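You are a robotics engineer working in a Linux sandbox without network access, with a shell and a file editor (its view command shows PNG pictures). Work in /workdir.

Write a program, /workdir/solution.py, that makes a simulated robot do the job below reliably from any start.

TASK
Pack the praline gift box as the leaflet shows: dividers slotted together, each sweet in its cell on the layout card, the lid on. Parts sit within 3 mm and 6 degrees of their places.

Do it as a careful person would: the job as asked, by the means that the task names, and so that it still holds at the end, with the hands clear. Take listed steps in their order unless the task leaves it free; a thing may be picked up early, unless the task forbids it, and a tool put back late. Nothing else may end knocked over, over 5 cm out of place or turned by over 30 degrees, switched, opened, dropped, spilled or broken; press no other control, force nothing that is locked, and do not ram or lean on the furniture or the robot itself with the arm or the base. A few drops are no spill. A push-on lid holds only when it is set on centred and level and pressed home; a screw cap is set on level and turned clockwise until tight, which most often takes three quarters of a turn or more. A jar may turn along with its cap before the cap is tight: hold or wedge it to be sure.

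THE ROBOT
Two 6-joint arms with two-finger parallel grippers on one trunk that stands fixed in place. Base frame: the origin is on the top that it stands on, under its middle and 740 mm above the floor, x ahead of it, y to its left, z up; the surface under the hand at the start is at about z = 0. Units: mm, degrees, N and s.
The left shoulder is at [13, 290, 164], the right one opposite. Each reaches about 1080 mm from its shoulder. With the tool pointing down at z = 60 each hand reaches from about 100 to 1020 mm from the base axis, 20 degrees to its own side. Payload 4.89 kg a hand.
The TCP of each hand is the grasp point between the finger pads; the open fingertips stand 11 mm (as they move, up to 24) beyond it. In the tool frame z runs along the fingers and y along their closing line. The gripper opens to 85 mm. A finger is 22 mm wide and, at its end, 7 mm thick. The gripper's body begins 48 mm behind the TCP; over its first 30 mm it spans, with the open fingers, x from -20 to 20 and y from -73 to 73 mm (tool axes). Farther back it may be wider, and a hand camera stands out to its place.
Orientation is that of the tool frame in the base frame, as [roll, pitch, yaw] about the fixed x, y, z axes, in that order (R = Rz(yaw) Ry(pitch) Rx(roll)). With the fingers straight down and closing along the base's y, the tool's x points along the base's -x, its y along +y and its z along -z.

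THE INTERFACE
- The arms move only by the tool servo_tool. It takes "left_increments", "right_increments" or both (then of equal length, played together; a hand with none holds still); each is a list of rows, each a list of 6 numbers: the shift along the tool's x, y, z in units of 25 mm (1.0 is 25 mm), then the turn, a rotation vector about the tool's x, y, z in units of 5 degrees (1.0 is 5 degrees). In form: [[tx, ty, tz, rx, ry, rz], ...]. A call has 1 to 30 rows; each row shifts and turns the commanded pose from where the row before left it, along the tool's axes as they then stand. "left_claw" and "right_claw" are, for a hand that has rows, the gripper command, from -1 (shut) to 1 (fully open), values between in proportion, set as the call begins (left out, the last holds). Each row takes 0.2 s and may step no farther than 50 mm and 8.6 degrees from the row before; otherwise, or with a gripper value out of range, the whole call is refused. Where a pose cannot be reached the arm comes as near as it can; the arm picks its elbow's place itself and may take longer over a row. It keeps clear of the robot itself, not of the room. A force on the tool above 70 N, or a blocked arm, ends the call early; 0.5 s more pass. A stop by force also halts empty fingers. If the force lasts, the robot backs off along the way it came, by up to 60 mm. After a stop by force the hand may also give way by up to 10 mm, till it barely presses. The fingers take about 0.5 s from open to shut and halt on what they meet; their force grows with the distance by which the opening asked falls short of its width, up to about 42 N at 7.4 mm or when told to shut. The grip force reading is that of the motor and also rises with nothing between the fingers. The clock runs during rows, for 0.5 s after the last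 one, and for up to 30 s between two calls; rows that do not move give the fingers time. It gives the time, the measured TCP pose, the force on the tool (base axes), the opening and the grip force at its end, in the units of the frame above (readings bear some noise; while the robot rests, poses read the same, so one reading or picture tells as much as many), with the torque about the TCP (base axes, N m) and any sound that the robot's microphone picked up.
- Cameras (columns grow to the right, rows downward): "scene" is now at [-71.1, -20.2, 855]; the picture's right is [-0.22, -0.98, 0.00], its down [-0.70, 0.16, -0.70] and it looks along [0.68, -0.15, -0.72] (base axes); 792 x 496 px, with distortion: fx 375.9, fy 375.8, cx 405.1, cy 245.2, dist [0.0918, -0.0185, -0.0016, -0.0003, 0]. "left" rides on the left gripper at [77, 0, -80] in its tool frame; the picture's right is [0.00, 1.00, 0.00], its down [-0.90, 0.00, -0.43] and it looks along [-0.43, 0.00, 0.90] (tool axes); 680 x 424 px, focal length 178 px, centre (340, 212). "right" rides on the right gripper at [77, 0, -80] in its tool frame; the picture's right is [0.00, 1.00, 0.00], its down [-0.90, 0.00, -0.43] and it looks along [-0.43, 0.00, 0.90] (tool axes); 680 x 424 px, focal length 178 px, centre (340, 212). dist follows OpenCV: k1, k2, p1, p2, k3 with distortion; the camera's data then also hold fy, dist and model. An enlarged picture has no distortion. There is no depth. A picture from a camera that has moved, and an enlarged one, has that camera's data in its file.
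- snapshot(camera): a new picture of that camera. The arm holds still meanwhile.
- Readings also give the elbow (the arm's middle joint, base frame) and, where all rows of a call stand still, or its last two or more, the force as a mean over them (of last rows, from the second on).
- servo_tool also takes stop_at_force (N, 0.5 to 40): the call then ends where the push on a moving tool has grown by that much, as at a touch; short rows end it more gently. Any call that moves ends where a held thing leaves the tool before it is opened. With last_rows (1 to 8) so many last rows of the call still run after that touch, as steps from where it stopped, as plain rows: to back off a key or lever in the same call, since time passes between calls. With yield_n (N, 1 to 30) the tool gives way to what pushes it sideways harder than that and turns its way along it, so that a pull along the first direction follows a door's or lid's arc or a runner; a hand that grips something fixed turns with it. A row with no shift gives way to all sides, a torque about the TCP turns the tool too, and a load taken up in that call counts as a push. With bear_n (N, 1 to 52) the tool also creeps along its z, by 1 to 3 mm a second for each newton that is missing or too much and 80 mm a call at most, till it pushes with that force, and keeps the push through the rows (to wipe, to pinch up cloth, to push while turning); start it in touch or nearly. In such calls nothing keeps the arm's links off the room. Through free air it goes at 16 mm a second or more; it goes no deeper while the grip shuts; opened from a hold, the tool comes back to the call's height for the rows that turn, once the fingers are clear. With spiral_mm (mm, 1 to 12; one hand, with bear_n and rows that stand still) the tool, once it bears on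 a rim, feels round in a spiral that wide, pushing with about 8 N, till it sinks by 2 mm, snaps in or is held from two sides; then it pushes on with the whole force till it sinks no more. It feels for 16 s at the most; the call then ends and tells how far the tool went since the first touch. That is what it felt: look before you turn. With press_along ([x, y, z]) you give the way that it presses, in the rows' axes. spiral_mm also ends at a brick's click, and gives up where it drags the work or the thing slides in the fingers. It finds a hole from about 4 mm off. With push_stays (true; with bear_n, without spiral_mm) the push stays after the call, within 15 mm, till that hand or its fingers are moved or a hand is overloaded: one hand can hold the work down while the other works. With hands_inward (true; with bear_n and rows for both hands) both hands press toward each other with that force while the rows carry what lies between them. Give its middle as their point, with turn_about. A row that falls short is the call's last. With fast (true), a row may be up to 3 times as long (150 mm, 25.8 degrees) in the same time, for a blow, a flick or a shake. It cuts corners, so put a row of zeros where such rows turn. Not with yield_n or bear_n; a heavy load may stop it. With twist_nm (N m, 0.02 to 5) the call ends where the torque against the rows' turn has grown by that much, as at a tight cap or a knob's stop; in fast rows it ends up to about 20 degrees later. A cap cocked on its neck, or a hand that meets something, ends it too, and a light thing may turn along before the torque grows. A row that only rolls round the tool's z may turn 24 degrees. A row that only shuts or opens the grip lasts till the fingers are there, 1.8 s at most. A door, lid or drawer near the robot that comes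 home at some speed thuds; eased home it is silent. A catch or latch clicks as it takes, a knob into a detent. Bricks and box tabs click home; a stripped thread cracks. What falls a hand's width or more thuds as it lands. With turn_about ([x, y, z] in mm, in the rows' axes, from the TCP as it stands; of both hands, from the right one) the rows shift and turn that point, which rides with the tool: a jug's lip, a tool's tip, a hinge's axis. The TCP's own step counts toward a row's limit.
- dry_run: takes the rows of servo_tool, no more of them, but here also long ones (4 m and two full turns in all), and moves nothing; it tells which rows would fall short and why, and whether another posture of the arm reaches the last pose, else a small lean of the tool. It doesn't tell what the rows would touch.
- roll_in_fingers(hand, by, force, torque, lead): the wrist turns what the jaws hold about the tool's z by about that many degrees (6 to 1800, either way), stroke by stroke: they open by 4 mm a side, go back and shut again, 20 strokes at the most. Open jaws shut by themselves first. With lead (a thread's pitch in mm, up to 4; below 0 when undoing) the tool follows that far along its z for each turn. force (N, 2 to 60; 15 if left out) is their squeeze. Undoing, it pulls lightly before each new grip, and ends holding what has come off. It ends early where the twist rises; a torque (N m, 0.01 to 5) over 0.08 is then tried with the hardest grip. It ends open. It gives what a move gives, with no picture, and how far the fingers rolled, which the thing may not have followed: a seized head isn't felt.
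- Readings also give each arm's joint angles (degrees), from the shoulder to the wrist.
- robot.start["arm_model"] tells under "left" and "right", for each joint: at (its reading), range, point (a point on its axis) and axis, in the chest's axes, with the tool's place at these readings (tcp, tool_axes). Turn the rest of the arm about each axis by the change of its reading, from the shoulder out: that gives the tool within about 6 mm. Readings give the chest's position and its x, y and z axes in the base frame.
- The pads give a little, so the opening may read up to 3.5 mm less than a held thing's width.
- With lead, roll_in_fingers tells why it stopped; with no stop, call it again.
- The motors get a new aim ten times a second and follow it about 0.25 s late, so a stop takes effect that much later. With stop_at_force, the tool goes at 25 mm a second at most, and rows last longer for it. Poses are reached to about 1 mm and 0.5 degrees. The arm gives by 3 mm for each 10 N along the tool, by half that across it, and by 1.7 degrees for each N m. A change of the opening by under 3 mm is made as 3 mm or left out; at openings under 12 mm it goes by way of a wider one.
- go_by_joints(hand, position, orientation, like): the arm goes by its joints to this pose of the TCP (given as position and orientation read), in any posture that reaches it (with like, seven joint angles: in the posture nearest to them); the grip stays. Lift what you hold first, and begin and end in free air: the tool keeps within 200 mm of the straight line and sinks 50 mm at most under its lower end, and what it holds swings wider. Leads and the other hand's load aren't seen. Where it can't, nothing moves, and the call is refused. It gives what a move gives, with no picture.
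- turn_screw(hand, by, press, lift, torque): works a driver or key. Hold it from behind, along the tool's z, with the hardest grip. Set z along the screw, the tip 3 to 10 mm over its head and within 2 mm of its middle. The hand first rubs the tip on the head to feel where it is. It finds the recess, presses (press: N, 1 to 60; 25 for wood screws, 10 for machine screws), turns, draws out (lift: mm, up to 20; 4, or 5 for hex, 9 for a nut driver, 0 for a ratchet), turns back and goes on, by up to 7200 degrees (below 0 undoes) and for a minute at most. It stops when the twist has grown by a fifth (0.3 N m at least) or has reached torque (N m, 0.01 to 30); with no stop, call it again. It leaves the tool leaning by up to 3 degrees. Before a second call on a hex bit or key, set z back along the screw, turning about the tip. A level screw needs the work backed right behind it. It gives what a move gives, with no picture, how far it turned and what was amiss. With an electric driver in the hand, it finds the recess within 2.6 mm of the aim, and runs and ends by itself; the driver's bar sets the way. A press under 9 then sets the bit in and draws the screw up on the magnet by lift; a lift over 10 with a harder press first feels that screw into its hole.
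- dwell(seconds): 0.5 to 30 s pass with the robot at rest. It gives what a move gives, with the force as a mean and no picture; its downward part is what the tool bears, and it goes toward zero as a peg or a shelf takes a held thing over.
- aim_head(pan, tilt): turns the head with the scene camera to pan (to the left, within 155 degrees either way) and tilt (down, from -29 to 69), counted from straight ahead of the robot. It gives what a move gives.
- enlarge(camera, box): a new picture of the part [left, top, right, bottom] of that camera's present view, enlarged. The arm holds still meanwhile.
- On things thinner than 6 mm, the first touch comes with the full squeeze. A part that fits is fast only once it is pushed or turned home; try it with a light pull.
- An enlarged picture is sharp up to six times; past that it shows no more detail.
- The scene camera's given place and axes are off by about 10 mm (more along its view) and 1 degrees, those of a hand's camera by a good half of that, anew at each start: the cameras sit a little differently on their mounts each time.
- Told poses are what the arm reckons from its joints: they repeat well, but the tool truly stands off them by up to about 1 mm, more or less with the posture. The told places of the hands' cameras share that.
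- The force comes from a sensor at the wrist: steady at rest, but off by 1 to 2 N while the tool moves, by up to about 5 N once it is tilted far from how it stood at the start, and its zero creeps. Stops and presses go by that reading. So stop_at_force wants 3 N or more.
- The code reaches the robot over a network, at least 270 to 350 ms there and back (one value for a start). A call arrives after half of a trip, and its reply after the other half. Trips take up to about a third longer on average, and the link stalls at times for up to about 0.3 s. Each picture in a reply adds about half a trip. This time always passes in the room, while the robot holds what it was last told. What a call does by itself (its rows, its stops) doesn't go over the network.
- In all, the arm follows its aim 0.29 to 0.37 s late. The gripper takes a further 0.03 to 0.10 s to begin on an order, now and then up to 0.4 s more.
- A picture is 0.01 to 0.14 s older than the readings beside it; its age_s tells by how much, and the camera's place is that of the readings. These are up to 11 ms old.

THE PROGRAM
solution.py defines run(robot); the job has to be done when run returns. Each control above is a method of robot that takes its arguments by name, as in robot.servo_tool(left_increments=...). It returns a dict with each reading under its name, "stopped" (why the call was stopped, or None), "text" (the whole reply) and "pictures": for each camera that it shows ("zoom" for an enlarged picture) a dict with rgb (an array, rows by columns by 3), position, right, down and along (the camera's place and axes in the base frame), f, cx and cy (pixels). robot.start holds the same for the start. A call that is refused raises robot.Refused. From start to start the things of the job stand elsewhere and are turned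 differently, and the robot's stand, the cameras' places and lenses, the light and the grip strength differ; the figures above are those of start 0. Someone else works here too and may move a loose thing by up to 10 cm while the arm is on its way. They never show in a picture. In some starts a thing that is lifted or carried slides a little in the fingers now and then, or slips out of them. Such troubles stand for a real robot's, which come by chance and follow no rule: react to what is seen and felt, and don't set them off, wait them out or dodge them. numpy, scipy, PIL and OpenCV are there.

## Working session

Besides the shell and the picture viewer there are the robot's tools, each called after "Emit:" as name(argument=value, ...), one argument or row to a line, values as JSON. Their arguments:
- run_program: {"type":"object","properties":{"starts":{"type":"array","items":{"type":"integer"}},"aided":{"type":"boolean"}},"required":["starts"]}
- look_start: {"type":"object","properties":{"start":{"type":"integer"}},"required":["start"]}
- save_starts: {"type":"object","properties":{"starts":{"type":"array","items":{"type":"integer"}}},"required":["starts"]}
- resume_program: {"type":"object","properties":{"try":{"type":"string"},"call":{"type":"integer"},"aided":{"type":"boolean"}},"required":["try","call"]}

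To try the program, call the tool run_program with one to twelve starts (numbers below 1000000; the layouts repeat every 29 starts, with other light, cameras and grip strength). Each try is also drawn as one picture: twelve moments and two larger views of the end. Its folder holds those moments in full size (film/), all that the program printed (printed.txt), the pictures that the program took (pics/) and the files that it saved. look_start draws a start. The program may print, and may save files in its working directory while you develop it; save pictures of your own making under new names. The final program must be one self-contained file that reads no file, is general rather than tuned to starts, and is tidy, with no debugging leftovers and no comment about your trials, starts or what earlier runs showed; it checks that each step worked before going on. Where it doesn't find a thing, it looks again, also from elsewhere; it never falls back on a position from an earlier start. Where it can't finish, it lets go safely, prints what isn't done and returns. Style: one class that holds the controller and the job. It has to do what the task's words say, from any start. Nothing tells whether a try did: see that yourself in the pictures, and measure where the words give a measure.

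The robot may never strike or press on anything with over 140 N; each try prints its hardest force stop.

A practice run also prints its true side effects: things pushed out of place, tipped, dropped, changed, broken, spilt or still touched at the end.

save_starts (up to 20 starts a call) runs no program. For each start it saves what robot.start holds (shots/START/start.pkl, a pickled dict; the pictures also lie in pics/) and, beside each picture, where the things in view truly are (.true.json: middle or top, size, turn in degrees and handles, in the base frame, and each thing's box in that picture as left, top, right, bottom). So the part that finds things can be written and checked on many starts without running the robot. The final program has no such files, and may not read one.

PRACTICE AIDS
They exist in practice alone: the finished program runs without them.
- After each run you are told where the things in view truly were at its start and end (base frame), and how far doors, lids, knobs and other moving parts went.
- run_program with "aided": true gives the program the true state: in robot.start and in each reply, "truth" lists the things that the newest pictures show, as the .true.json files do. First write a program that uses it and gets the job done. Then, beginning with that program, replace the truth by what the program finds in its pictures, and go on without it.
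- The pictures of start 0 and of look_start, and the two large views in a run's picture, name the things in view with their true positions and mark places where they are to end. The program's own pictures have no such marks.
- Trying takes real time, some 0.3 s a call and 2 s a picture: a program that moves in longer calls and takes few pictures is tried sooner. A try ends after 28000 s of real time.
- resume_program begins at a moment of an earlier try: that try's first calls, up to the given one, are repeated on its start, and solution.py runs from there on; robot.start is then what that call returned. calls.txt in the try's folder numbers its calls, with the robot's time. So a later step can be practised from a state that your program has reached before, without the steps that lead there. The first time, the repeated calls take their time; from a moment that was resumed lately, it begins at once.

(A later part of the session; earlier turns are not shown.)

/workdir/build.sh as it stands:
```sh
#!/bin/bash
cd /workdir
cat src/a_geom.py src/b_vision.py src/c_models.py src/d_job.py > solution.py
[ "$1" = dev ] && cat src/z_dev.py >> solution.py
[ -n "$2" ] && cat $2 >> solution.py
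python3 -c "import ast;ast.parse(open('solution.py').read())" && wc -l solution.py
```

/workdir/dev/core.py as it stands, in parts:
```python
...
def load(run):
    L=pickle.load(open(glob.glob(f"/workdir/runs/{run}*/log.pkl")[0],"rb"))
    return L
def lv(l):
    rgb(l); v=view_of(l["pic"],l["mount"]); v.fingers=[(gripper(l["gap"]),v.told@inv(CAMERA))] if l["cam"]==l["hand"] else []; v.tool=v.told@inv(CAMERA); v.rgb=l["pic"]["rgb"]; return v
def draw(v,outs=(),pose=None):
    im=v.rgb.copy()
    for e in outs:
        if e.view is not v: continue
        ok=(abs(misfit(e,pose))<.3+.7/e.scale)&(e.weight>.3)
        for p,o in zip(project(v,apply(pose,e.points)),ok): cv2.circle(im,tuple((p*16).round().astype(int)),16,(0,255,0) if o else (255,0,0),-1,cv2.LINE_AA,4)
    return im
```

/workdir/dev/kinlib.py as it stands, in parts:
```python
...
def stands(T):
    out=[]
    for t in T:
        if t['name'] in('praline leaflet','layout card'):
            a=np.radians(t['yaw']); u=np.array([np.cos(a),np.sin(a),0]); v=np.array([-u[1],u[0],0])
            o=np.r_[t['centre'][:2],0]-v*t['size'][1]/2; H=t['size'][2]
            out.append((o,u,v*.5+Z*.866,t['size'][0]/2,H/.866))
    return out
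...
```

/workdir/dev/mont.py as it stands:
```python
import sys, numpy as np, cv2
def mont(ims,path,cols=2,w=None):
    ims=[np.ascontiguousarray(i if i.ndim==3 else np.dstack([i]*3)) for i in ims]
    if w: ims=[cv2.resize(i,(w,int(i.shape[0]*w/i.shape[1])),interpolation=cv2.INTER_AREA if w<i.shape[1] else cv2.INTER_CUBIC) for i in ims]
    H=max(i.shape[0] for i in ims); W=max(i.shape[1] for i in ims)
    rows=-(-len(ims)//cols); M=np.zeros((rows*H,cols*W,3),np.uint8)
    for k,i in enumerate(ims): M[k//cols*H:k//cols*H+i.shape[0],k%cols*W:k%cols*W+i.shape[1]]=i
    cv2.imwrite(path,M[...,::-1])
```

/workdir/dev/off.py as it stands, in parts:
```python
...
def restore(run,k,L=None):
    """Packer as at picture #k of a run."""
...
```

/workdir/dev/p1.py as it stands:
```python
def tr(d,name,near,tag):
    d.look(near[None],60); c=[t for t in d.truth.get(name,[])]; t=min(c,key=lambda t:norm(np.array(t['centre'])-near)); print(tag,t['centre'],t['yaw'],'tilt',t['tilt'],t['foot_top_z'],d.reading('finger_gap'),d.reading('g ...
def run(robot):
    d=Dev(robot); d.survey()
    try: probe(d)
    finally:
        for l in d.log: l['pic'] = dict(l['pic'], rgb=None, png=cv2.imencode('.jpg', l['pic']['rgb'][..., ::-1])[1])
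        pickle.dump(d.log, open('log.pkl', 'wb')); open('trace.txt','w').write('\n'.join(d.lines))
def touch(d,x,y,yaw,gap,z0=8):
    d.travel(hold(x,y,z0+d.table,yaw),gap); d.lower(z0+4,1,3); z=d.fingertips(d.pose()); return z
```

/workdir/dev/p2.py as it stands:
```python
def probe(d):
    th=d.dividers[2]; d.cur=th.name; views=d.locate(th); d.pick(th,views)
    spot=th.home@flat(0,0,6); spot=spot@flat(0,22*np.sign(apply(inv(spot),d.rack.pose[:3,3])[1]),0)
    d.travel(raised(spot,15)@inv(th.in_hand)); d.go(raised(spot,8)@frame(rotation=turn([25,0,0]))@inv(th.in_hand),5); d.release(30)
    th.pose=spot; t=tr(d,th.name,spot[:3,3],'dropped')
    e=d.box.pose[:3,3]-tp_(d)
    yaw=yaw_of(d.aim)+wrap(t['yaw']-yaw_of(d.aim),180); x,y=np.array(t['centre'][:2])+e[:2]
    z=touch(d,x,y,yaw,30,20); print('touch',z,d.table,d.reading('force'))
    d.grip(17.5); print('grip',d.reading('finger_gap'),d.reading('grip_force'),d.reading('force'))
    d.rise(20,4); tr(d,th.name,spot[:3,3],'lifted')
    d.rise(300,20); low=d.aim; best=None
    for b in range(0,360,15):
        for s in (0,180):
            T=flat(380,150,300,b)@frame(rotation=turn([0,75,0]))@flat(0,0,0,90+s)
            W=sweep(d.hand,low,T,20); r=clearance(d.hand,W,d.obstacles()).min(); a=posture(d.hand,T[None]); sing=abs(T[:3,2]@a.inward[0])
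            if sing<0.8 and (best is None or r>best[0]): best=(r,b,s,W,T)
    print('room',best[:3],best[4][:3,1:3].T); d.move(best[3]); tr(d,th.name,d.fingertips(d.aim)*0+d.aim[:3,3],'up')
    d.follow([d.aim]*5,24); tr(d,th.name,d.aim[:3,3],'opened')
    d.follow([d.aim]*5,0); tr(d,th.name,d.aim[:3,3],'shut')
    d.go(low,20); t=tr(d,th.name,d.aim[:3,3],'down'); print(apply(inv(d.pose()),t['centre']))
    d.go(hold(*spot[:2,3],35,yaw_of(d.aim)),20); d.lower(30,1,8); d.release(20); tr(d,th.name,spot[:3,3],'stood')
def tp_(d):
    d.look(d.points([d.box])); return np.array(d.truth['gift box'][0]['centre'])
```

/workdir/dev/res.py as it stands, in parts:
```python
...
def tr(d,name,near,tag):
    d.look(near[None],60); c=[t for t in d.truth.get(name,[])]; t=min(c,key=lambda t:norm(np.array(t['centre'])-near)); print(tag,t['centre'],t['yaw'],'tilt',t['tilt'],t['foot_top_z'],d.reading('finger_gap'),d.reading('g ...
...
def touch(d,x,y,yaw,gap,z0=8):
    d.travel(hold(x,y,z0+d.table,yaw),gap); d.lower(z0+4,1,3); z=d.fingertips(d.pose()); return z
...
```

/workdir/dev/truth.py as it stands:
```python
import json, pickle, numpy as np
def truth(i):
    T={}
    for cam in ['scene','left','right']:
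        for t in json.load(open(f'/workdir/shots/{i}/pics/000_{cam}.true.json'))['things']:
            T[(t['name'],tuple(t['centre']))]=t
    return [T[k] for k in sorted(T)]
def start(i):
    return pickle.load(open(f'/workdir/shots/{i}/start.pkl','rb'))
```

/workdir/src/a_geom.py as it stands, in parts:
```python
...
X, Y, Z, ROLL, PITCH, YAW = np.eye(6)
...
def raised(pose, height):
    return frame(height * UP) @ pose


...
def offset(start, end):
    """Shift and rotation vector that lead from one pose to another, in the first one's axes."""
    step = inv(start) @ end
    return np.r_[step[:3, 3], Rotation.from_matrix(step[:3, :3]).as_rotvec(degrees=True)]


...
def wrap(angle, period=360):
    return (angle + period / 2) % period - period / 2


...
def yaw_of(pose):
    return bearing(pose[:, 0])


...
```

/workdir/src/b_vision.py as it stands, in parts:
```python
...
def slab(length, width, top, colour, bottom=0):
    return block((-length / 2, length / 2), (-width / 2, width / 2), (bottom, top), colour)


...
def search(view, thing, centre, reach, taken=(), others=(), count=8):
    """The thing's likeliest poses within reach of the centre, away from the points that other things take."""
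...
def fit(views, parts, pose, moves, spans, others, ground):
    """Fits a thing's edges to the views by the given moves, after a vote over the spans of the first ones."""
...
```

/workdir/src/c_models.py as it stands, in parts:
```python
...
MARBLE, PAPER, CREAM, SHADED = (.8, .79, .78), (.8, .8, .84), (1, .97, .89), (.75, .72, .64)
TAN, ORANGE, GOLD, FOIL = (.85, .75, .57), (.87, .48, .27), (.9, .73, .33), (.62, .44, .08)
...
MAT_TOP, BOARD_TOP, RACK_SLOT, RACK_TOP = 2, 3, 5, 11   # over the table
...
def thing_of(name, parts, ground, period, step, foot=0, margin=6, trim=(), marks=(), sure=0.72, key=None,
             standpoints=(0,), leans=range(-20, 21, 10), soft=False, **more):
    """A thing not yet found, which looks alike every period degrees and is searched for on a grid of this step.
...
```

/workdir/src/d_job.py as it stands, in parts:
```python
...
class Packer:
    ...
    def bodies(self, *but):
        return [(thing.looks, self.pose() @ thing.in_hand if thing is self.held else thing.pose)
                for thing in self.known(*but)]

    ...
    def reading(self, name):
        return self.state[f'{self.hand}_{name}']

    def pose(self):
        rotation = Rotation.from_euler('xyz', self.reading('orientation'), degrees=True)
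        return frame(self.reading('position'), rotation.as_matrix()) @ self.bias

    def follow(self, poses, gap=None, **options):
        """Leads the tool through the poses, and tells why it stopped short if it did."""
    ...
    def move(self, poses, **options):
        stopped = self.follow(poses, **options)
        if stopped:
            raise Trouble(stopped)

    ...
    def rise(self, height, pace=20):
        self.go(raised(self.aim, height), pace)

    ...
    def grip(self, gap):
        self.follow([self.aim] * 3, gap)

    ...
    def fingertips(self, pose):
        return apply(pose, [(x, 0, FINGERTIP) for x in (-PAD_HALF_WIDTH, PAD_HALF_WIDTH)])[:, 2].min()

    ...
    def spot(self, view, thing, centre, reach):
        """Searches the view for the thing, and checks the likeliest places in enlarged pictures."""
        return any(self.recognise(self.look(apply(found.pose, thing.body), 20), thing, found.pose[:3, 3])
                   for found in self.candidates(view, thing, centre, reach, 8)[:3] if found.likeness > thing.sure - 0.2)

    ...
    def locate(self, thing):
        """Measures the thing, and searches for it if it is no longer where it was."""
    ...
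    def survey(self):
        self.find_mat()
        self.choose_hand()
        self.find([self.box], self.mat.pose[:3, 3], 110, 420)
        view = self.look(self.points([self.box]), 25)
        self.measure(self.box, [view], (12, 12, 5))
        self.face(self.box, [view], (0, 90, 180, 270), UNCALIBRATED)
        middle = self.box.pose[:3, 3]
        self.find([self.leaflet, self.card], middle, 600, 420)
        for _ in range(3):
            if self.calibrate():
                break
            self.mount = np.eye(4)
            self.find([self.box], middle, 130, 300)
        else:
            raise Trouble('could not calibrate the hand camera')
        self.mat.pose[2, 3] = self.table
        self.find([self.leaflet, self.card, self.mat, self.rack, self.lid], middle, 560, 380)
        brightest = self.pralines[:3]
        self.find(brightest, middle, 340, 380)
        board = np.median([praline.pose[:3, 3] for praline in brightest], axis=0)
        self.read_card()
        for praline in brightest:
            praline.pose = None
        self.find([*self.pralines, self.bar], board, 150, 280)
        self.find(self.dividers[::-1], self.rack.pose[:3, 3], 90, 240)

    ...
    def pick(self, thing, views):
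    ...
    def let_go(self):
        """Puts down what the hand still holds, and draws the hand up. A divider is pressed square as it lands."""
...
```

Emit:
resume_program(
  try="037_start61",
  call=106,
  aided=true,
)

```text
start 61: the program crashed; ended at 245 s after 17 calls; force stops 0; side effects: pb cross1 is still touched; picture: runs/042_start61/film.png
truly, at the start (base frame, mm): gift box middle [363.0, 52.0, 11.0], turned -88.0 degrees; long divider middle [372.0, 265.0, 15.0], turned -90.0 degrees; short divider middle [284.0, 265.0, 15.0], turned -90.0 degrees; long divider middle [416.0, 265.0, 15.0], turned -90.0 degrees; short divider middle [328.0, 265.0, 15.0], turned -90.0 degrees; dark praline middle [415.0, -176.0, 16.0], turned -90.0 degrees; white praline middle [363.0, -139.0, 15.0], turned -88.0 degrees; raspberry praline middle [413.0, -230.0, 16.0], turned -99.0 degrees; pistachio praline middle [360.0, -242.0, 15.0], turned -65.0 degrees; foiled praline middle [410.0, -110.0, 16.0], turned -89.0 degrees; blueberry praline middle [365.0, -186.0, 15.0], turned -100.0 degrees; marzipan bar middle [300.0, -167.0, 15.0], turned -93.0 degrees; ribboned lid middle [299.0, 455.0, 26.0], turned -115.0 degrees; praline leaflet middle [605.0, -25.0, 133.0], turned -95.0 degrees; layout card middle [520.0, 438.0, 89.0], turned -98.0 degrees; stamp leaflet middle [952.0, 600.0, 133.0], turned 90.0 degrees
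truly, at the end (base frame, mm): gift box middle [363.0, 52.0, 11.0], turned -88.0 degrees; long divider middle [339.0, 51.0, 16.0], turned -88.0 degrees; short divider middle [284.0, 265.0, 15.0], turned -90.0 degrees; long divider middle [382.0, 52.0, 16.0], turned -88.0 degrees; short divider middle [349.0, 265.0, 32.0], turned -90.0 degrees; dark praline middle [415.0, -176.0, 16.0], turned -90.0 degrees; white praline middle [363.0, -139.0, 15.0], turned -88.0 degrees; raspberry praline middle [413.0, -230.0, 16.0], turned -99.0 degrees; pistachio praline middle [360.0, -242.0, 15.0], turned -65.0 degrees; foiled praline middle [410.0, -110.0, 16.0], turned -89.0 degrees; blueberry praline middle [365.0, -186.0, 15.0], turned -100.0 degrees; marzipan bar middle [300.0, -167.0, 15.0], turned -93.0 degrees; ribboned lid middle [299.0, 455.0, 26.0], turned -115.0 degrees; layout card middle [520.0, 438.0, 89.0], turned -98.0 degrees; praline leaflet middle [605.0, -25.0, 133.0], turned -95.0 degrees
Traceback (most recent call last):
  File "solution.py", line 1458, in run
    try: probe(d)
         ~~~~~^^^
  File "solution.py", line 1467, in probe
    d.travel(raised(spot,15)@inv(th.in_hand)); d.go(raised(spot,8)@frame(rotation=turn([25,0,0]))@inv(th.in_hand),5); d.release(30)
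                                               ~~~~^^^^^^^^^^^^^^^^^^^^^^^^^^^^^^^^^^^^^^^^^^^^^^^^^^^^^^^^^^^^^^^^^
  File "solution.py", line 815, in go
    self.move(sweep(self.hand, self.aim, goal, pace), **options)
    ~~~~~~~~~^^^^^^^^^^^^^^^^^^^^^^^^^^^^^^^^^^^^^^^^^^^^^^^^^^^
  File "solution.py", line 812, in move
    raise Trouble(stopped)
<run_path>.Trouble: the arm fell short
```

```bash
cd /workdir && tail -4 runs/042_start61/trace.txt | cut -c1-600; cat dev/kin.py | head -30
```

```text
[8 #4] measure short divider 1 True 0.79 moved [-0.5 -0.  -0.   0. ] err [0.3 0.9 1.1 0. ] 
[12 #4] lower 15.8 -> 15.5 [0.2, -0.7, 0.3]
[13 #4] gap 0 -> 1.9 18.2
[16 #4] SHORT [ 0.  7. -1. 10. -0. -0.] [0.6, -15.7, 0.0, 159.4, 160.6, 89.7, -89.0] clock: 244.5 left_position: [341.8, 281.7, 54.6] left_orientation: [163.1, 0.5, 90.2] left_force: [0.2, -0.5, -0.2] left_torque: [0.06, -0.01, 0.08] left_finger_gap: 1.9 left_grip_force: 17.4 left_joint angles: [0.6, -15.7, 0.0, 159.4, 160.6, 89.7, -89.0] left_elbow: [-55.2, 414.0, 573.2] left hand 
import numpy as np
from scipy.spatial.transform import Rotation as Rot
from truth import *
Z=np.array([0,0,1.])
def pose(yaw,tilt=0):
    return Rot.from_euler('z',yaw,degrees=True).as_matrix()@np.diag([1.,-1,-1])@Rot.from_euler('y',tilt,degrees=True).as_matrix()
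def posture(hand,p,R):
    s=1 if hand=='right' else -1
    B=np.array([60,-420*s,164.]); z=R[:,2]
    W=p-242*z; d=W-B; r=np.hypot(*d[:2])
    if r<140: return None
    phi=np.arctan2(d[1],d[0])-np.arcsin(s*134/r)
    e=np.array([np.cos(phi),np.sin(phi),0]); n=np.array([-e[1],e[0],0])
    a5=np.cross(z,n); a5/=np.linalg.norm(a5)
    W2=W-100*a5; rr=(W2-B)@e; h=W2[2]-B[2]; D=np.hypot(rr,h)
    if D>812 or D<125: return None
    a=np.arctan2(h,rr)+np.arccos((425**2+D*D-392**2)/(2*425*D))
    E=B+425*(np.cos(a)*e+np.sin(a)*Z); W1=W2-s*127*n
    psi=np.degrees(np.arctan2(np.cross(a5,-R[:,0])@z,-a5@R[:,0]))
    caps=[(B+s*138*n,E+s*138*n,55),(E+s*140*n,E+s*15*n,62),(E+s*7*n,W1,45),(W1,W2,45),(W2-20*a5,W,45),(W-15*z,p-85*z,45),(p-35*z+55*R[:,1],p-35*z-55*R[:,1],22),(p-95*z+77*R[:,0],p-95*z+50*R[:,0],30)]
    return caps,psi,D,90-np.degrees(a)
def stands(T):
    out=[]
    for t in T:
        if t['name'] in('praline leaflet','layout card'):
            a=np.radians(t['yaw']); u=np.array([np.cos(a),np.sin(a),0]); v=np.array([-u[1],u[0],0])
            o=np.r_[t['centre'][:2],0]-v*t['size'][1]/2; H=t['size'][2]
            out.append((o,u,v*.5+Z*.866,t['size'][0]/2,H/.866))
    return out
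def clear(caps,S):
```

```bash
cd /workdir && sed -i 's/T=flat(380,150,300,b)/T=flat(480,-330,300,b)/' dev/p2.py && python3 dev/mkres.py 037_start60 80 && cat dev/p1.py dev/p2.py >> dev/res.py && ./build.sh dev dev/res.py
```

```text
resume call 149 packed 2 held None
1486 solution.py
```

Emit:
resume_program(
  try="037_start60",
  call=149,
  aided=true,
)

```text
start 60: the program crashed; ended at 370 s after 15 calls; force stops 0; side effects: none; picture: runs/043_start60/film.png
truly, at the start (base frame, mm): gift box middle [765.0, -201.0, 11.0], turned 91.0 degrees; long divider middle [728.0, -415.0, 15.0], turned 90.0 degrees; short divider middle [816.0, -415.0, 15.0], turned 90.0 degrees; long divider middle [684.0, -415.0, 15.0], turned 90.0 degrees; short divider middle [772.0, -415.0, 15.0], turned 90.0 degrees; dark praline middle [690.0, 24.0, 16.0], turned 88.0 degrees; white praline middle [734.0, -18.0, 15.0], turned 97.0 degrees; raspberry praline middle [761.0, 76.0, 16.0], turned 97.0 degrees; pistachio praline middle [809.0, 103.0, 15.0], turned 90.0 degrees; foiled praline middle [692.0, -29.0, 16.0], turned 90.0 degrees; blueberry praline middle [759.0, 27.0, 15.0], turned 84.0 degrees; marzipan bar middle [809.0, 23.0, 15.0], turned 93.0 degrees; ribboned lid middle [743.0, -599.0, 26.0], turned 81.0 degrees; layout card middle [559.0, -468.0, 89.0], turned 103.0 degrees; praline leaflet middle [490.0, -60.0, 133.0], turned 93.0 degrees
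truly, at the end (base frame, mm): gift box middle [766.0, -201.0, 11.0], turned 91.0 degrees; long divider middle [790.0, -201.0, 16.0], turned 91.0 degrees; short divider middle [816.0, -415.0, 15.0], turned 90.0 degrees; long divider middle [748.0, -202.0, 16.0], turned 91.0 degrees; short divider middle [772.0, -416.0, 15.0], turned 90.0 degrees; dark praline middle [690.0, 24.0, 16.0], turned 88.0 degrees; white praline middle [734.0, -18.0, 15.0], turned 97.0 degrees; raspberry praline middle [761.0, 76.0, 16.0], turned 97.0 degrees; pistachio praline middle [809.0, 103.0, 15.0], turned 90.0 degrees; foiled praline middle [692.0, -29.0, 16.0], turned 90.0 degrees; blueberry praline middle [759.0, 27.0, 15.0], turned 84.0 degrees; marzipan bar middle [809.0, 23.0, 15.0], turned 93.0 degrees; ribboned lid middle [743.0, -599.0, 26.0], turned 81.0 degrees; layout card middle [559.0, -468.0, 89.0], turned 103.0 degrees
Traceback (most recent call last):
  File "solution.py", line 1458, in run
    try: probe(d)
         ~~~~~^^^
  File "solution.py", line 1465, in probe
    th=d.dividers[2]; d.cur=th.name; views=d.locate(th); d.pick(th,views)
                                                         ~~~~~~^^^^^^^^^^
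  File "solution.py", line 1202, in pick
    self.rise(12, 4)
    ~~~~~~~~~^^^^^^^
  File "solution.py", line 818, in rise
    self.go(raised(self.aim, height), pace)
    ~~~~~~~^^^^^^^^^^^^^^^^^^^^^^^^^^^^^^^^
  File "solution.py", line 815, in go
    self.move(sweep(self.hand, self.aim, goal, pace), **options)
    ~~~~~~~~~^^^^^^^^^^^^^^^^^^^^^^^^^^^^^^^^^^^^^^^^^^^^^^^^^^^
  File "solution.py", line 812, in move
    raise Trouble(stopped)
<run_path>.Trouble: stopped in row 3 (right hand): the held thing left the tool; the commanded pose is now the measured one
```

```bash
cd /workdir && python3 - <<'E'
s=open('dev/p2.py').read()
s=s.replace("views=d.locate(th); d.pick(th,views)\n","""
    for _ in range(3):
        try: d.pick(th,d.locate(th)); break
        except Trouble as e: print(e); d.let_go()
""").replace("d.cur=th.name; \n","d.cur=th.name\n")
open('dev/p2.py','w').write(s)
E
python3 dev/mkres.py 037_start60 80 && cat dev/p1.py dev/p2.py >> dev/res.py && ./build.sh dev dev/res.py
```

```text
resume call 149 packed 2 held None
1489 solution.py
```

Emit:
resume_program(
  try="037_start60",
  call=149,
  aided=true,
)

```text
start 60: the program ran to its end; ended at 438 s after 50 calls; force stops 0; side effects: none; picture: runs/044_start60/film.png
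truly, at the start (base frame, mm): gift box middle [765.0, -201.0, 11.0], turned 91.0 degrees; long divider middle [728.0, -415.0, 15.0], turned 90.0 degrees; short divider middle [816.0, -415.0, 15.0], turned 90.0 degrees; long divider middle [684.0, -415.0, 15.0], turned 90.0 degrees; short divider middle [772.0, -415.0, 15.0], turned 90.0 degrees; dark praline middle [690.0, 24.0, 16.0], turned 88.0 degrees; white praline middle [734.0, -18.0, 15.0], turned 97.0 degrees; raspberry praline middle [761.0, 76.0, 16.0], turned 97.0 degrees; pistachio praline middle [809.0, 103.0, 15.0], turned 90.0 degrees; foiled praline middle [692.0, -29.0, 16.0], turned 90.0 degrees; blueberry praline middle [759.0, 27.0, 15.0], turned 84.0 degrees; marzipan bar middle [809.0, 23.0, 15.0], turned 93.0 degrees; ribboned lid middle [743.0, -599.0, 26.0], turned 81.0 degrees; layout card middle [559.0, -468.0, 89.0], turned 103.0 degrees; praline leaflet middle [490.0, -60.0, 133.0], turned 93.0 degrees
truly, at the end (base frame, mm): gift box middle [766.0, -201.0, 11.0], turned 91.0 degrees; long divider middle [790.0, -201.0, 16.0], turned 91.0 degrees; short divider middle [816.0, -415.0, 15.0], turned 90.0 degrees; long divider middle [748.0, -202.0, 16.0], turned 91.0 degrees; short divider middle [755.0, -417.0, 13.0], turned 90.0 degrees; dark praline middle [690.0, 24.0, 16.0], turned 88.0 degrees; white praline middle [734.0, -18.0, 15.0], turned 97.0 degrees; raspberry praline middle [761.0, 76.0, 16.0], turned 97.0 degrees; pistachio praline middle [809.0, 103.0, 15.0], turned 90.0 degrees; foiled praline middle [692.0, -29.0, 16.0], turned 90.0 degrees; blueberry praline middle [759.0, 27.0, 15.0], turned 84.0 degrees; marzipan bar middle [809.0, 23.0, 15.0], turned 93.0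 degrees; ribboned lid middle [743.0, -599.0, 26.0], turned 81.0 degrees; layout card middle [559.0, -468.0, 89.0], turned 103.0 degrees; praline leaflet middle [490.0, -60.0, 133.0], turned 93.0 degrees
stopped in row 3 (right hand): the held thing left the tool; the commanded pose is now the measured one
dropped [760.0, -417.0, 13.0] 90.0 tilt 90 [12.0, 14.0] 30.0 0.1 [-0.1, -0.6, -0.2]
touch 12.497549071286816 0.2518697383710591 [-0.1, -0.2, 0.6]
grip 18.0 0.1 [0.0, -0.2, 1.0]
lifted [755.0, -417.0, 13.0] 90.0 tilt 90 [12.0, 14.0] 18.0 0.1 [-0.5, 0.1, -0.6]
room (np.float64(42.11516048220952), 150, 180) [[-0.22  0.13 -0.97]
 [-0.84  0.48  0.26]]
up [755.0, -417.0, 13.0] 90.0 tilt 90 [12.0, 14.0] 18.0 0.0 [2.1, -3.9, 0.5]
opened [755.0, -417.0, 13.0] 90.0 tilt 90 [12.0, 14.0] 24.0 0.1 [2.4, -3.6, 0.4]
shut [755.0, -417.0, 13.0] 90.0 tilt 90 [12.0, 14.0] 0.0 31.3 [2.3, -3.8, 0.5]
down [755.0, -417.0, 13.0] 90.0 tilt 90 [12.0, 14.0] 0.0 31.8 [-0.5, -0.3, -0.5]
[  0.88  -2.97 345.91]
stood [755.0, -417.0, 13.0] 90.0 tilt 90 [12.0, 14.0] 19.9 0.0 [-0.4, -0.3, -0.6]
```

```bash
cd /workdir && python3 - <<'E'
s=open('dev/p2.py').read()
s=s.replace("    d.grip(17.5); print(","    d.follow([d.aim]*5,bear_n=3); print('bear',d.fingertips(d.pose()),d.reading('force')); d.follow([d.aim]*5,17.5,bear_n=3); print(d.fingertips(d.pose()),")
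open('dev/p2.py','w').write(s)
E
python3 dev/mkres.py 037_start60 80 && cat dev/p1.py dev/p2.py >> dev/res.py && ./build.sh dev dev/res.py
```

```text
resume call 149 packed 2 held None
1489 solution.py
```

Emit:
resume_program(
  try="037_start60",
  call=149,
  aided=true,
)

```text
start 60: the program ran to its end; ended at 430 s after 42 calls; force stops 0; side effects: none; picture: runs/045_start60/film.png
truly, at the start (base frame, mm): gift box middle [765.0, -201.0, 11.0], turned 91.0 degrees; long divider middle [728.0, -415.0, 15.0], turned 90.0 degrees; short divider middle [816.0, -415.0, 15.0], turned 90.0 degrees; long divider middle [684.0, -415.0, 15.0], turned 90.0 degrees; short divider middle [772.0, -415.0, 15.0], turned 90.0 degrees; dark praline middle [690.0, 24.0, 16.0], turned 88.0 degrees; white praline middle [734.0, -18.0, 15.0], turned 97.0 degrees; raspberry praline middle [761.0, 76.0, 16.0], turned 97.0 degrees; pistachio praline middle [809.0, 103.0, 15.0], turned 90.0 degrees; foiled praline middle [692.0, -29.0, 16.0], turned 90.0 degrees; blueberry praline middle [759.0, 27.0, 15.0], turned 84.0 degrees; marzipan bar middle [809.0, 23.0, 15.0], turned 93.0 degrees; ribboned lid middle [743.0, -599.0, 26.0], turned 81.0 degrees; layout card middle [559.0, -468.0, 89.0], turned 103.0 degrees; praline leaflet middle [490.0, -60.0, 133.0], turned 93.0 degrees
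truly, at the end (base frame, mm): gift box middle [766.0, -201.0, 11.0], turned 91.0 degrees; long divider middle [790.0, -201.0, 16.0], turned 91.0 degrees; short divider middle [817.0, -415.0, 15.0], turned 90.0 degrees; long divider middle [748.0, -202.0, 16.0], turned 91.0 degrees; short divider middle [805.0, -416.0, 13.0], turned 90.0 degrees; dark praline middle [690.0, 24.0, 16.0], turned 88.0 degrees; white praline middle [734.0, -18.0, 15.0], turned 97.0 degrees; raspberry praline middle [761.0, 76.0, 16.0], turned 97.0 degrees; pistachio praline middle [809.0, 103.0, 15.0], turned 90.0 degrees; foiled praline middle [692.0, -29.0, 16.0], turned 90.0 degrees; blueberry praline middle [759.0, 27.0, 15.0], turned 84.0 degrees; marzipan bar middle [809.0, 23.0, 15.0], turned 93.0 degrees; ribboned lid middle [743.0, -599.0, 26.0], turned 81.0 degrees; layout card middle [559.0, -468.0, 89.0], turned 103.0 degrees; praline leaflet middle [490.0, -60.0, 133.0], turned 93.0 degrees
dropped [761.0, -415.0, 13.0] 90.0 tilt 90 [12.0, 14.0] 30.0 0.2 [0.4, -0.8, 0.2]
touch 12.196064573663257 0.2518697383710591 [-0.5, 0.1, 0.6]
bear 12.096064573663249 [-1.1, 0.0, 2.6]
14.478743005164873 grip 17.3 0.1 [-0.6, -0.3, 0.6]
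lifted [757.0, -415.0, 13.0] 90.0 tilt 90 [12.0, 14.0] 17.3 0.1 [-0.3, -0.2, -1.0]
room (np.float64(42.11516048220952), 150, 0) [[ 0.22 -0.13  0.97]
 [-0.84  0.48  0.26]]
up [757.0, -415.0, 13.0] 90.0 tilt 90 [12.0, 14.0] 17.3 0.0 [1.6, -4.0, 0.2]
opened [757.0, -415.0, 13.0] 90.0 tilt 90 [12.0, 14.0] 24.5 0.0 [1.7, -3.9, 0.2]
shut [757.0, -415.0, 13.0] 90.0 tilt 90 [12.0, 14.0] 0.0 28.4 [1.8, -3.7, 0.4]
down [757.0, -415.0, 13.0] 90.0 tilt 90 [12.0, 14.0] 0.0 27.7 [-0.7, -0.3, -0.7]
[ -0.48  -5.04 345.97]
stood [805.0, -416.0, 13.0] 90.0 tilt 90 [12.0, 14.0] 19.9 0.1 [-0.2, -0.7, -0.4]
```

```bash
cd /workdir && cat dev/showlog.py; cd dev; python3 - <<'E'
from core import *
L=load('044_start60')
for i,l in enumerate(L): print(i,l['tag'],l['n'],l['gap'],l['pose'][:3,3].round(1),[ (t['centre'],t['size']) for t in l['truth'] if t['name']=='short divider'])
E
```

```text
import sys,pickle,glob
sys.path.insert(0,'/workdir/dev')
from mont import *
def rgb(l):
    p=l['pic']
    if p['rgb'] is None: p['rgb']=np.ascontiguousarray(cv2.imdecode(p['png'],1)[...,::-1])
    return p['rgb']
if __name__=='__main__':
    run=sys.argv[1]; sel=sys.argv[2].split(',')
    S=[]
    for f in sorted(glob.glob(f'/workdir/runs/{run}*/log.pkl')):
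        L=pickle.load(open(f,'rb'))
        for i,l in enumerate(L):
            if any(s=='all' or s==l['tag'] or s==str(i+1) or ('-' in s and int(s.split('-')[0])<=i+1<=int(s.split('-')[1])) or s==l['tag']+':'+l.get('cur','')[:4] for s in sel): S.append((f.split('/')[-2][9:],i+1,l))
    cols=int(sys.argv[3]) if len(sys.argv)>3 else 3; W=min(680,1680//cols); H=W*424//680; ims=[]
    for n,i,l in S[:40]:
        im=rgb(l); k=min(W/im.shape[1],H/im.shape[0]); im=cv2.resize(im,None,fx=k,fy=k,interpolation=cv2.INTER_AREA)
        cv2.putText(im,f"{n}#{i} {l['tag']}",(3,14),0,.5,(255,0,0),1); ims.append(im)
    mont(ims,'/workdir/dev/a.png',cols); print([rgb(l).shape[:2] for _,_,l in S[:40]])
0 survey 2 49.9 [ 712.4 -282.2  138.9] [([816.0, -415.0, 15.0], [90.0, 2.0, 20.0]), ([772.0, -415.0, 15.0], [90.0, 2.0, 20.0])]
1 inspect 4 49.9 [ 845.8 -495.5  126.5] [([816.0, -415.0, 15.0], [90.0, 2.0, 20.0]), ([772.0, -415.0, 15.0], [90.0, 2.0, 20.0])]
2 inspect 6 49.9 [ 696.  -496.4  126.5] [([816.0, -415.0, 15.0], [90.0, 2.0, 20.0]), ([772.0, -415.0, 15.0], [90.0, 2.0, 20.0])]
3 pick 8 19.9 [ 772.  -432.5   67.3] [([816.0, -415.0, 15.0], [90.0, 2.0, 20.0]), ([772.0, -415.0, 15.0], [90.0, 2.0, 20.0])]
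4 inspect 16 49.9 [ 844.2 -496.5  125.8] [([816.0, -415.0, 15.0], [90.0, 2.0, 20.0]), ([772.0, -415.0, 15.0], [90.0, 2.0, 20.0])]
5 inspect 18 49.9 [ 693.7 -496.3  126.7] [([816.0, -415.0, 15.0], [90.0, 2.0, 20.0]), ([772.0, -415.0, 15.0], [90.0, 2.0, 20.0])]
6 pick 20 19.9 [ 772.3 -431.5   67.1] [([816.0, -415.0, 15.0], [90.0, 2.0, 20.0]), ([772.0, -415.0, 15.0], [90.0, 2.0, 20.0])]
7 tr 29 30.0 [ 764.6 -431.9   80.6] [([816.0, -415.0, 15.0], [90.0, 2.0, 20.0]), ([760.0, -417.0, 13.0], [90.0, 2.0, 20.0])]
8 tp_ 30 30.0 [ 764.1 -431.8   80.5] [([816.0, -415.0, 15.0], [90.0, 2.0, 20.0]), ([760.0, -417.0, 13.0], [90.0, 2.0, 20.0])]
9 tr 35 18.0 [ 759.8 -416.2   58.8] [([816.0, -415.0, 15.0], [90.0, 2.0, 20.0]), ([755.0, -417.0, 13.0], [90.0, 2.0, 20.0])]
10 tr 38 18.0 [ 478.4 -329.2  301.2] [([816.0, -415.0, 15.0], [90.0, 2.0, 20.0]), ([755.0, -417.0, 13.0], [90.0, 2.0, 20.0])]
11 tr 40 24.0 [ 479.2 -329.3  300.3] [([816.0, -415.0, 15.0], [90.0, 2.0, 20.0]), ([755.0, -417.0, 13.0], [90.0, 2.0, 20.0])]
12 tr 42 0.0 [ 479.1 -329.3  300.2] [([816.0, -415.0, 15.0], [90.0, 2.0, 20.0]), ([755.0, -417.0, 13.0], [90.0, 2.0, 20.0])]
13 tr 44 0.0 [ 760.1 -416.8  359.5] [([816.0, -415.0, 15.0], [90.0, 2.0, 20.0]), ([755.0, -417.0, 13.0], [90.0, 2.0, 20.0])]
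14 tr 49 19.9 [ 750.5 -413.5   67.7] [([816.0, -415.0, 15.0], [90.0, 2.0, 20.0]), ([755.0, -417.0, 13.0], [90.0, 2.0, 20.0])]
```

```bash
cd /workdir && python3 dev/showlog.py 044_start60 8,10 2
```

```text
[(424, 680), (424, 680)]
```

View /workdir/dev/a.png

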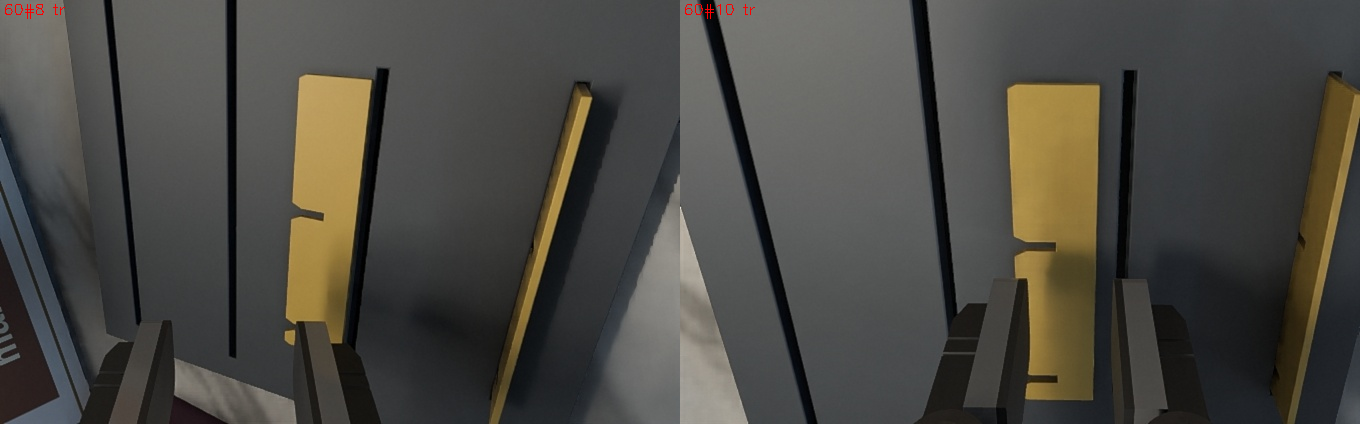

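```bash
cd /workdir && python3 - <<'E'
s=open('dev/p2.py').read()
i=s.index("    e=d.box.pose"); j=s.index("    d.rise(300,20)")
s=s[:i]+"""    e=d.box.pose[:3,3]-tp_(d)
    for asked,deep in ((19,1),(18.5,1.5),(19.3,1.5),(17,2.5),(0,2)):
        yaw=yaw_of(d.aim)+wrap(t['yaw']-yaw_of(d.aim),180); x,y=np.array(t['centre'][:2])+e[:2]
        z=touch(d,x,y,yaw,27,20); d.move([raised(d.aim,-deep)]*3); print('touch',z,d.fingertips(d.pose()),d.reading('force'))
        d.grip(asked); print(asked,'grip',d.reading('finger_gap'),d.reading('grip_force'),d.reading('force'))
        try: d.rise(20,4)
        except Trouble as ex: print(ex)
        t=tr(d,th.name,spot[:3,3],'lifted')
        if t['centre'][2]>20: break
    else: return
"""+s[j:]
open('dev/p2.py','w').write(s)
E
python3 dev/mkres.py 037_start60 80 && cat dev/p1.py dev/p2.py >> dev/res.py && ./build.sh dev dev/res.py
```

```text
resume call 149 packed 2 held None
1494 solution.py
```

Emit:
resume_program(
  try="037_start60",
  call=149,
  aided=true,
)

```text
start 60: the program ran to its end; ended at 427 s after 41 calls; force stops 0; side effects: none; picture: runs/046_start60/film.png
truly, at the start (base frame, mm): gift box middle [765.0, -201.0, 11.0], turned 91.0 degrees; long divider middle [728.0, -415.0, 15.0], turned 90.0 degrees; short divider middle [816.0, -415.0, 15.0], turned 90.0 degrees; long divider middle [684.0, -415.0, 15.0], turned 90.0 degrees; short divider middle [772.0, -415.0, 15.0], turned 90.0 degrees; dark praline middle [690.0, 24.0, 16.0], turned 88.0 degrees; white praline middle [734.0, -18.0, 15.0], turned 97.0 degrees; raspberry praline middle [761.0, 76.0, 16.0], turned 97.0 degrees; pistachio praline middle [809.0, 103.0, 15.0], turned 90.0 degrees; foiled praline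 middle [692.0, -29.0, 16.0], turned 90.0 degrees; blueberry praline middle [759.0, 27.0, 15.0], turned 84.0 degrees; marzipan bar middle [809.0, 23.0, 15.0], turned 93.0 degrees; ribboned lid middle [743.0, -599.0, 26.0], turned 81.0 degrees; layout card middle [559.0, -468.0, 89.0], turned 103.0 degrees; praline leaflet middle [490.0, -60.0, 133.0], turned 93.0 degrees
truly, at the end (base frame, mm): gift box middle [766.0, -201.0, 11.0], turned 91.0 degrees; long divider middle [790.0, -201.0, 16.0], turned 91.0 degrees; short divider middle [816.0, -415.0, 15.0], turned 90.0 degrees; long divider middle [748.0, -202.0, 16.0], turned 91.0 degrees; short divider middle [748.0, -415.0, 22.0], turned 89.0 degrees; dark praline middle [690.0, 24.0, 16.0], turned 88.0 degrees; white praline middle [734.0, -18.0, 15.0], turned 97.0 degrees; raspberry praline middle [761.0, 76.0, 16.0], turned 97.0 degrees; pistachio praline middle [809.0, 103.0, 15.0], turned 90.0 degrees; foiled praline middle [692.0, -29.0, 16.0], turned 90.0 degrees; blueberry praline middle [759.0, 27.0, 15.0], turned 84.0 degrees; marzipan bar middle [809.0, 23.0, 15.0], turned 93.0 degrees; ribboned lid middle [743.0, -599.0, 26.0], turned 81.0 degrees; layout card middle [559.0, -468.0, 89.0], turned 103.0 degrees; praline leaflet middle [490.0, -60.0, 133.0], turned 93.0 degrees
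dropped [761.0, -412.0, 13.0] 89.0 tilt 90 [12.0, 14.0] 30.0 0.0 [0.2, -0.6, -0.1]
touch 12.312845655985136 12.313435255186448 [-0.8, -0.1, 2.5]
19 grip 19.7 2.5 [0.6, -0.2, 3.0]
lifted [760.0, -412.0, 31.0] 89.0 tilt 90 [30.0, 33.0] 19.7 2.1 [-0.6, 0.1, -0.6]
room (np.float64(42.115160482209546), 150, 0) [[ 0.22 -0.13  0.97]
 [-0.84  0.48  0.26]]
up [462.0, -318.0, 306.0] -120.0 tilt 15 [295.0, 316.0] 19.7 2.0 [2.0, -3.9, 0.7]
opened [468.0, -321.0, 292.0] -114.0 tilt 106 [286.0, 297.0] 24.5 0.1 [1.9, -3.5, 0.6]
shut [471.0, -322.0, 303.0] -114.0 tilt 105 [298.0, 308.0] 1.9 32.7 [1.9, -3.7, 0.4]
down [760.0, -414.0, 343.0] 89.0 tilt 8 [327.0, 359.0] 1.9 33.2 [-0.3, 0.0, -0.6]
[-2.5   0.48 13.3 ]
stood [748.0, -415.0, 22.0] 89.0 tilt 0 [12.0, 32.0] 19.9 0.0 [-0.2, -0.5, -0.4]
```

```bash
cd /workdir
ls -d runs/03[347]* ; cd dev; python3 - <<'E'
from core import *
L=load('037_start61')
for i,l in enumerate(L[:40]): print(i+1,l['tag'],l['stack'][-3:],l['pic'].get('f').__round__(),end=' | ')
E
```

```text
runs/033_start20
runs/033_start25
runs/033_start27
runs/033_start9
runs/034_start30
runs/034_start34
runs/034_start38
runs/034_start49
runs/034_start54
runs/034_start56
runs/037_start34
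runs/037_start56
runs/037_start60
runs/037_start61
runs/037_start64
runs/037_start68
runs/037_start72
runs/037_start75
1 find_mat ['run', 'survey', 'find_mat'] 178 | 2 find_mat ['run', 'survey', 'find_mat'] 178 | 3 find_mat ['run', 'survey', 'find_mat'] 659 | 4 find ['run', 'survey', 'find'] 503 | 5 spot ['survey', 'find', 'spot'] 763 | 6 survey ['run', 'run', 'survey'] 726 | 7 find ['run', 'survey', 'find'] 178 | 8 spot ['survey', 'find', 'spot'] 375 | 9 spot ['survey', 'find', 'spot'] 629 | 10 calibrate ['survey', 'calibrate', 'calibrate'] 336 | 11 calibrate ['survey', 'calibrate', 'calibrate'] 396 | 12 calibrate ['survey', 'calibrate', 'calibrate'] 365 | 13 calibrate ['survey', 'calibrate', 'calibrate'] 406 | 14 calibrate ['survey', 'calibrate', 'calibrate'] 330 | 15 calibrate ['survey', 'calibrate', 'calibrate'] 372 | 16 find ['run', 'survey', 'find'] 178 | 17 spot ['survey', 'find', 'spot'] 323 | 18 spot ['survey', 'find', 'spot'] 555 | 19 spot ['survey', 'find', 'spot'] 484 | 20 spot ['survey', 'find', 'spot'] 539 | 21 spot ['survey', 'find', 'spot'] 466 | 22 find ['run', 'survey', 'find'] 178 | 23 spot ['survey', 'find', 'spot'] 1064 | 24 spot ['survey', 'find', 'spot'] 1072 | 25 spot ['survey', 'find', 'spot'] 1072 | 26 read_card ['run', 'survey', 'read_card'] 365 | 27 find ['run', 'survey', 'find'] 320 | 28 spot ['survey', 'find', 'spot'] 1072 | 29 spot ['survey', 'find', 'spot'] 1072 | 30 spot ['survey', 'find', 'spot'] 1062 | 31 spot ['survey', 'find', 'spot'] 1064 | 32 spot ['survey', 'find', 'spot'] 1062 | 33 spot ['survey', 'find', 'spot'] 1062 | 34 spot ['survey', 'find', 'spot'] 946 | 35 find ['run', 'survey', 'find'] 350 | 36 spot ['survey', 'find', 'spot'] 813 | 37 spot ['survey', 'find', 'spot'] 917 | 38 spot ['survey', 'find', 'spot'] 807 | 39 spot ['survey',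 'find', 'spot'] 890 | 40 inspect ['pack', 'locate', 'inspect'] 389 | 
```

```bash
cd /workdir/dev; cat > y1.py <<'E'
from off import *
import os
board=thing_of('board',[slab(170,200,BOARD_TOP,TAN)],MARBLE,180,5,margin=12)
ims=[]
for d in sorted(glob.glob('/workdir/runs/03[47]*')):
    run=os.path.basename(d); L=load(run); k=[i for i,l in enumerate(L) if l['tag']=='inspect'][0]+1
    p,_,_=restore(run,k,L); 
    finds=[i for i,l in enumerate(L[:k]) if l['tag']=='find' and 'raspberry praline' not in [n for n,_ in l['poses']] and 'lid' in [n for n,_ in l['poses']]]
    sw=np.mean([t.pose[:3,3] for t in p.pralines],0); out=run
    for i in (finds[0],finds[-1]):
        v=lv(L[i]); others=p.bodies(*p.pralines,p.bar,*p.dividers)
        f=search(v,board,np.r_[p.box.pose[:2,3],p.table],340,(),others,8)
        e=offset(p.mat.pose,f[0].pose); far=[g for g in f if norm(g.pose[:2,3]-f[0].pose[:2,3])>40]
        r=fit([v],board.parts,f[0].pose,np.array([X,Y,YAW]),(9,9,4),p.bodies(),MARBLE)
        out+=f' | {f[0].likeness:.2f} next {far[0].likeness if far else 0:.2f} {e[:2].round()} {wrap(e[5],180):.0f} d{norm(f[0].pose[:2,3]-sw[:2]):.0f} fit {r.support:.2f} {offset(f[0].pose,r.pose)[[0,1,5]].round(1)}'
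    print(out); ims.append(cv2.resize(draw(v,r.outlines,r.pose),(420,262)))
mont(ims[:12],'/workdir/dev/a.png',4)
E
python3 y1.py
```

```text
034_start30 | 0.55 next 0.40 [232.   5.] 0 d34 fit 0.89 [-1.4 -5.1  0.1] | 0.42 next 0.32 [230.   4.] 0 d35 fit 0.99 [ 0.2 -3.6  0.1]
034_start34 | 0.56 next 0.53 [-227.    3.] -1 d29 fit 0.90 [-0.8 -6.2  1.1] | 0.39 next 0.23 [-225.   -3.] 0 d23 fit 0.97 [-3.3  1.6 -0.2]
034_start38 | 0.41 next 0.38 [236.   9.] 1 d25 fit 0.92 [-5.5 -6.5 -0.6] | 0.38 next 0.33 [38. -4.] -3 d205 fit 0.14 [10.1 -5.5  3.3]
034_start49 | 0.60 next 0.44 [51.  5.] 4 d178 fit 0.08 [ 2.   7.  -2.5] | 0.44 next 0.32 [53. 12.] 6 d175 fit 0.14 [  2.5 -10.5  -5.4]
034_start54 | 0.57 next 0.45 [33. 14.] 3 d206 fit 0.00 [-8.2 -8.6 -2.8] | 0.60 next 0.46 [39.  9.] -1 d200 fit 0.12 [10.1 -8.2  1.2]
034_start56 | 0.47 next 0.45 [229.   2.] -1 d30 fit 0.82 [ 1.9 -0.7  1.1] | 0.45 next 0.41 [56. 16.] 10 d178 fit 0.09 [-4.   8.4 -5.1]
037_start34 | 0.54 next 0.38 [-228.    4.] -2 d29 fit 0.92 [-2.1 -6.6  2.2] | 0.38 next 0.32 [-235.    7.] -5 d32 fit 0.99 [ 6.9 -6.8  5.2]
037_start56 | 0.52 next 0.46 [39. 11.] -1 d194 fit 0.09 [-9.9  9.3  2.7] | 0.54 next 0.41 [45. 21.] 17 d186 fit 0.12 [-7.8 -7.2 -1.1]
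037_start60 | 0.51 next 0.50 [-34.  24.] 89 d266 fit 0.00 [-9.3  7.1  1.1] | 0.43 next 0.43 [20. 28.] 76 d212 fit 0.07 [-9.3  9.2  4.8]
037_start61 | 0.47 next 0.36 [-235.    8.] 4 d45 fit 0.92 [ 3.7 -8.5 -3.6] | 0.46 next 0.33 [-228.    8.] 4 d45 fit 0.99 [-1.6 -8.  -3.8]
037_start64 | 0.47 next 0.41 [234.  12.] 2 d29 fit 0.89 [-4.2 -8.9 -1.7] | 0.39 next 0.32 [52. 11.] 2 d180 fit 0.36 [ 6.1 -9.8 -1.2]
037_start68 | 0.50 next 0.36 [-228.   -1.] 2 d32 fit 0.94 [-3.3 -1.  -1. ] | 0.40 next 0.28 [-231.   -3.] -1 d29 fit 0.99 [1.5 1.3 1.1]
037_start72 | 0.41 next 0.28 [230.  -6.] -9 d42 fit 0.38 [3.1 6.8 4.7] | 0.46 next 0.36 [38.  7.] 1 d202 fit 0.08 [ 8.4 -7.1 -1.2]
037_start75 | 0.46 next 0.43 [37.  7.] 2 d197 fit 0.05 [-8.5  5.2 -1.6] | 0.37 next 0.36 [51.  9.] 4 d183 fit 0.33 [ 7.5 -8.6 -3.3]
```

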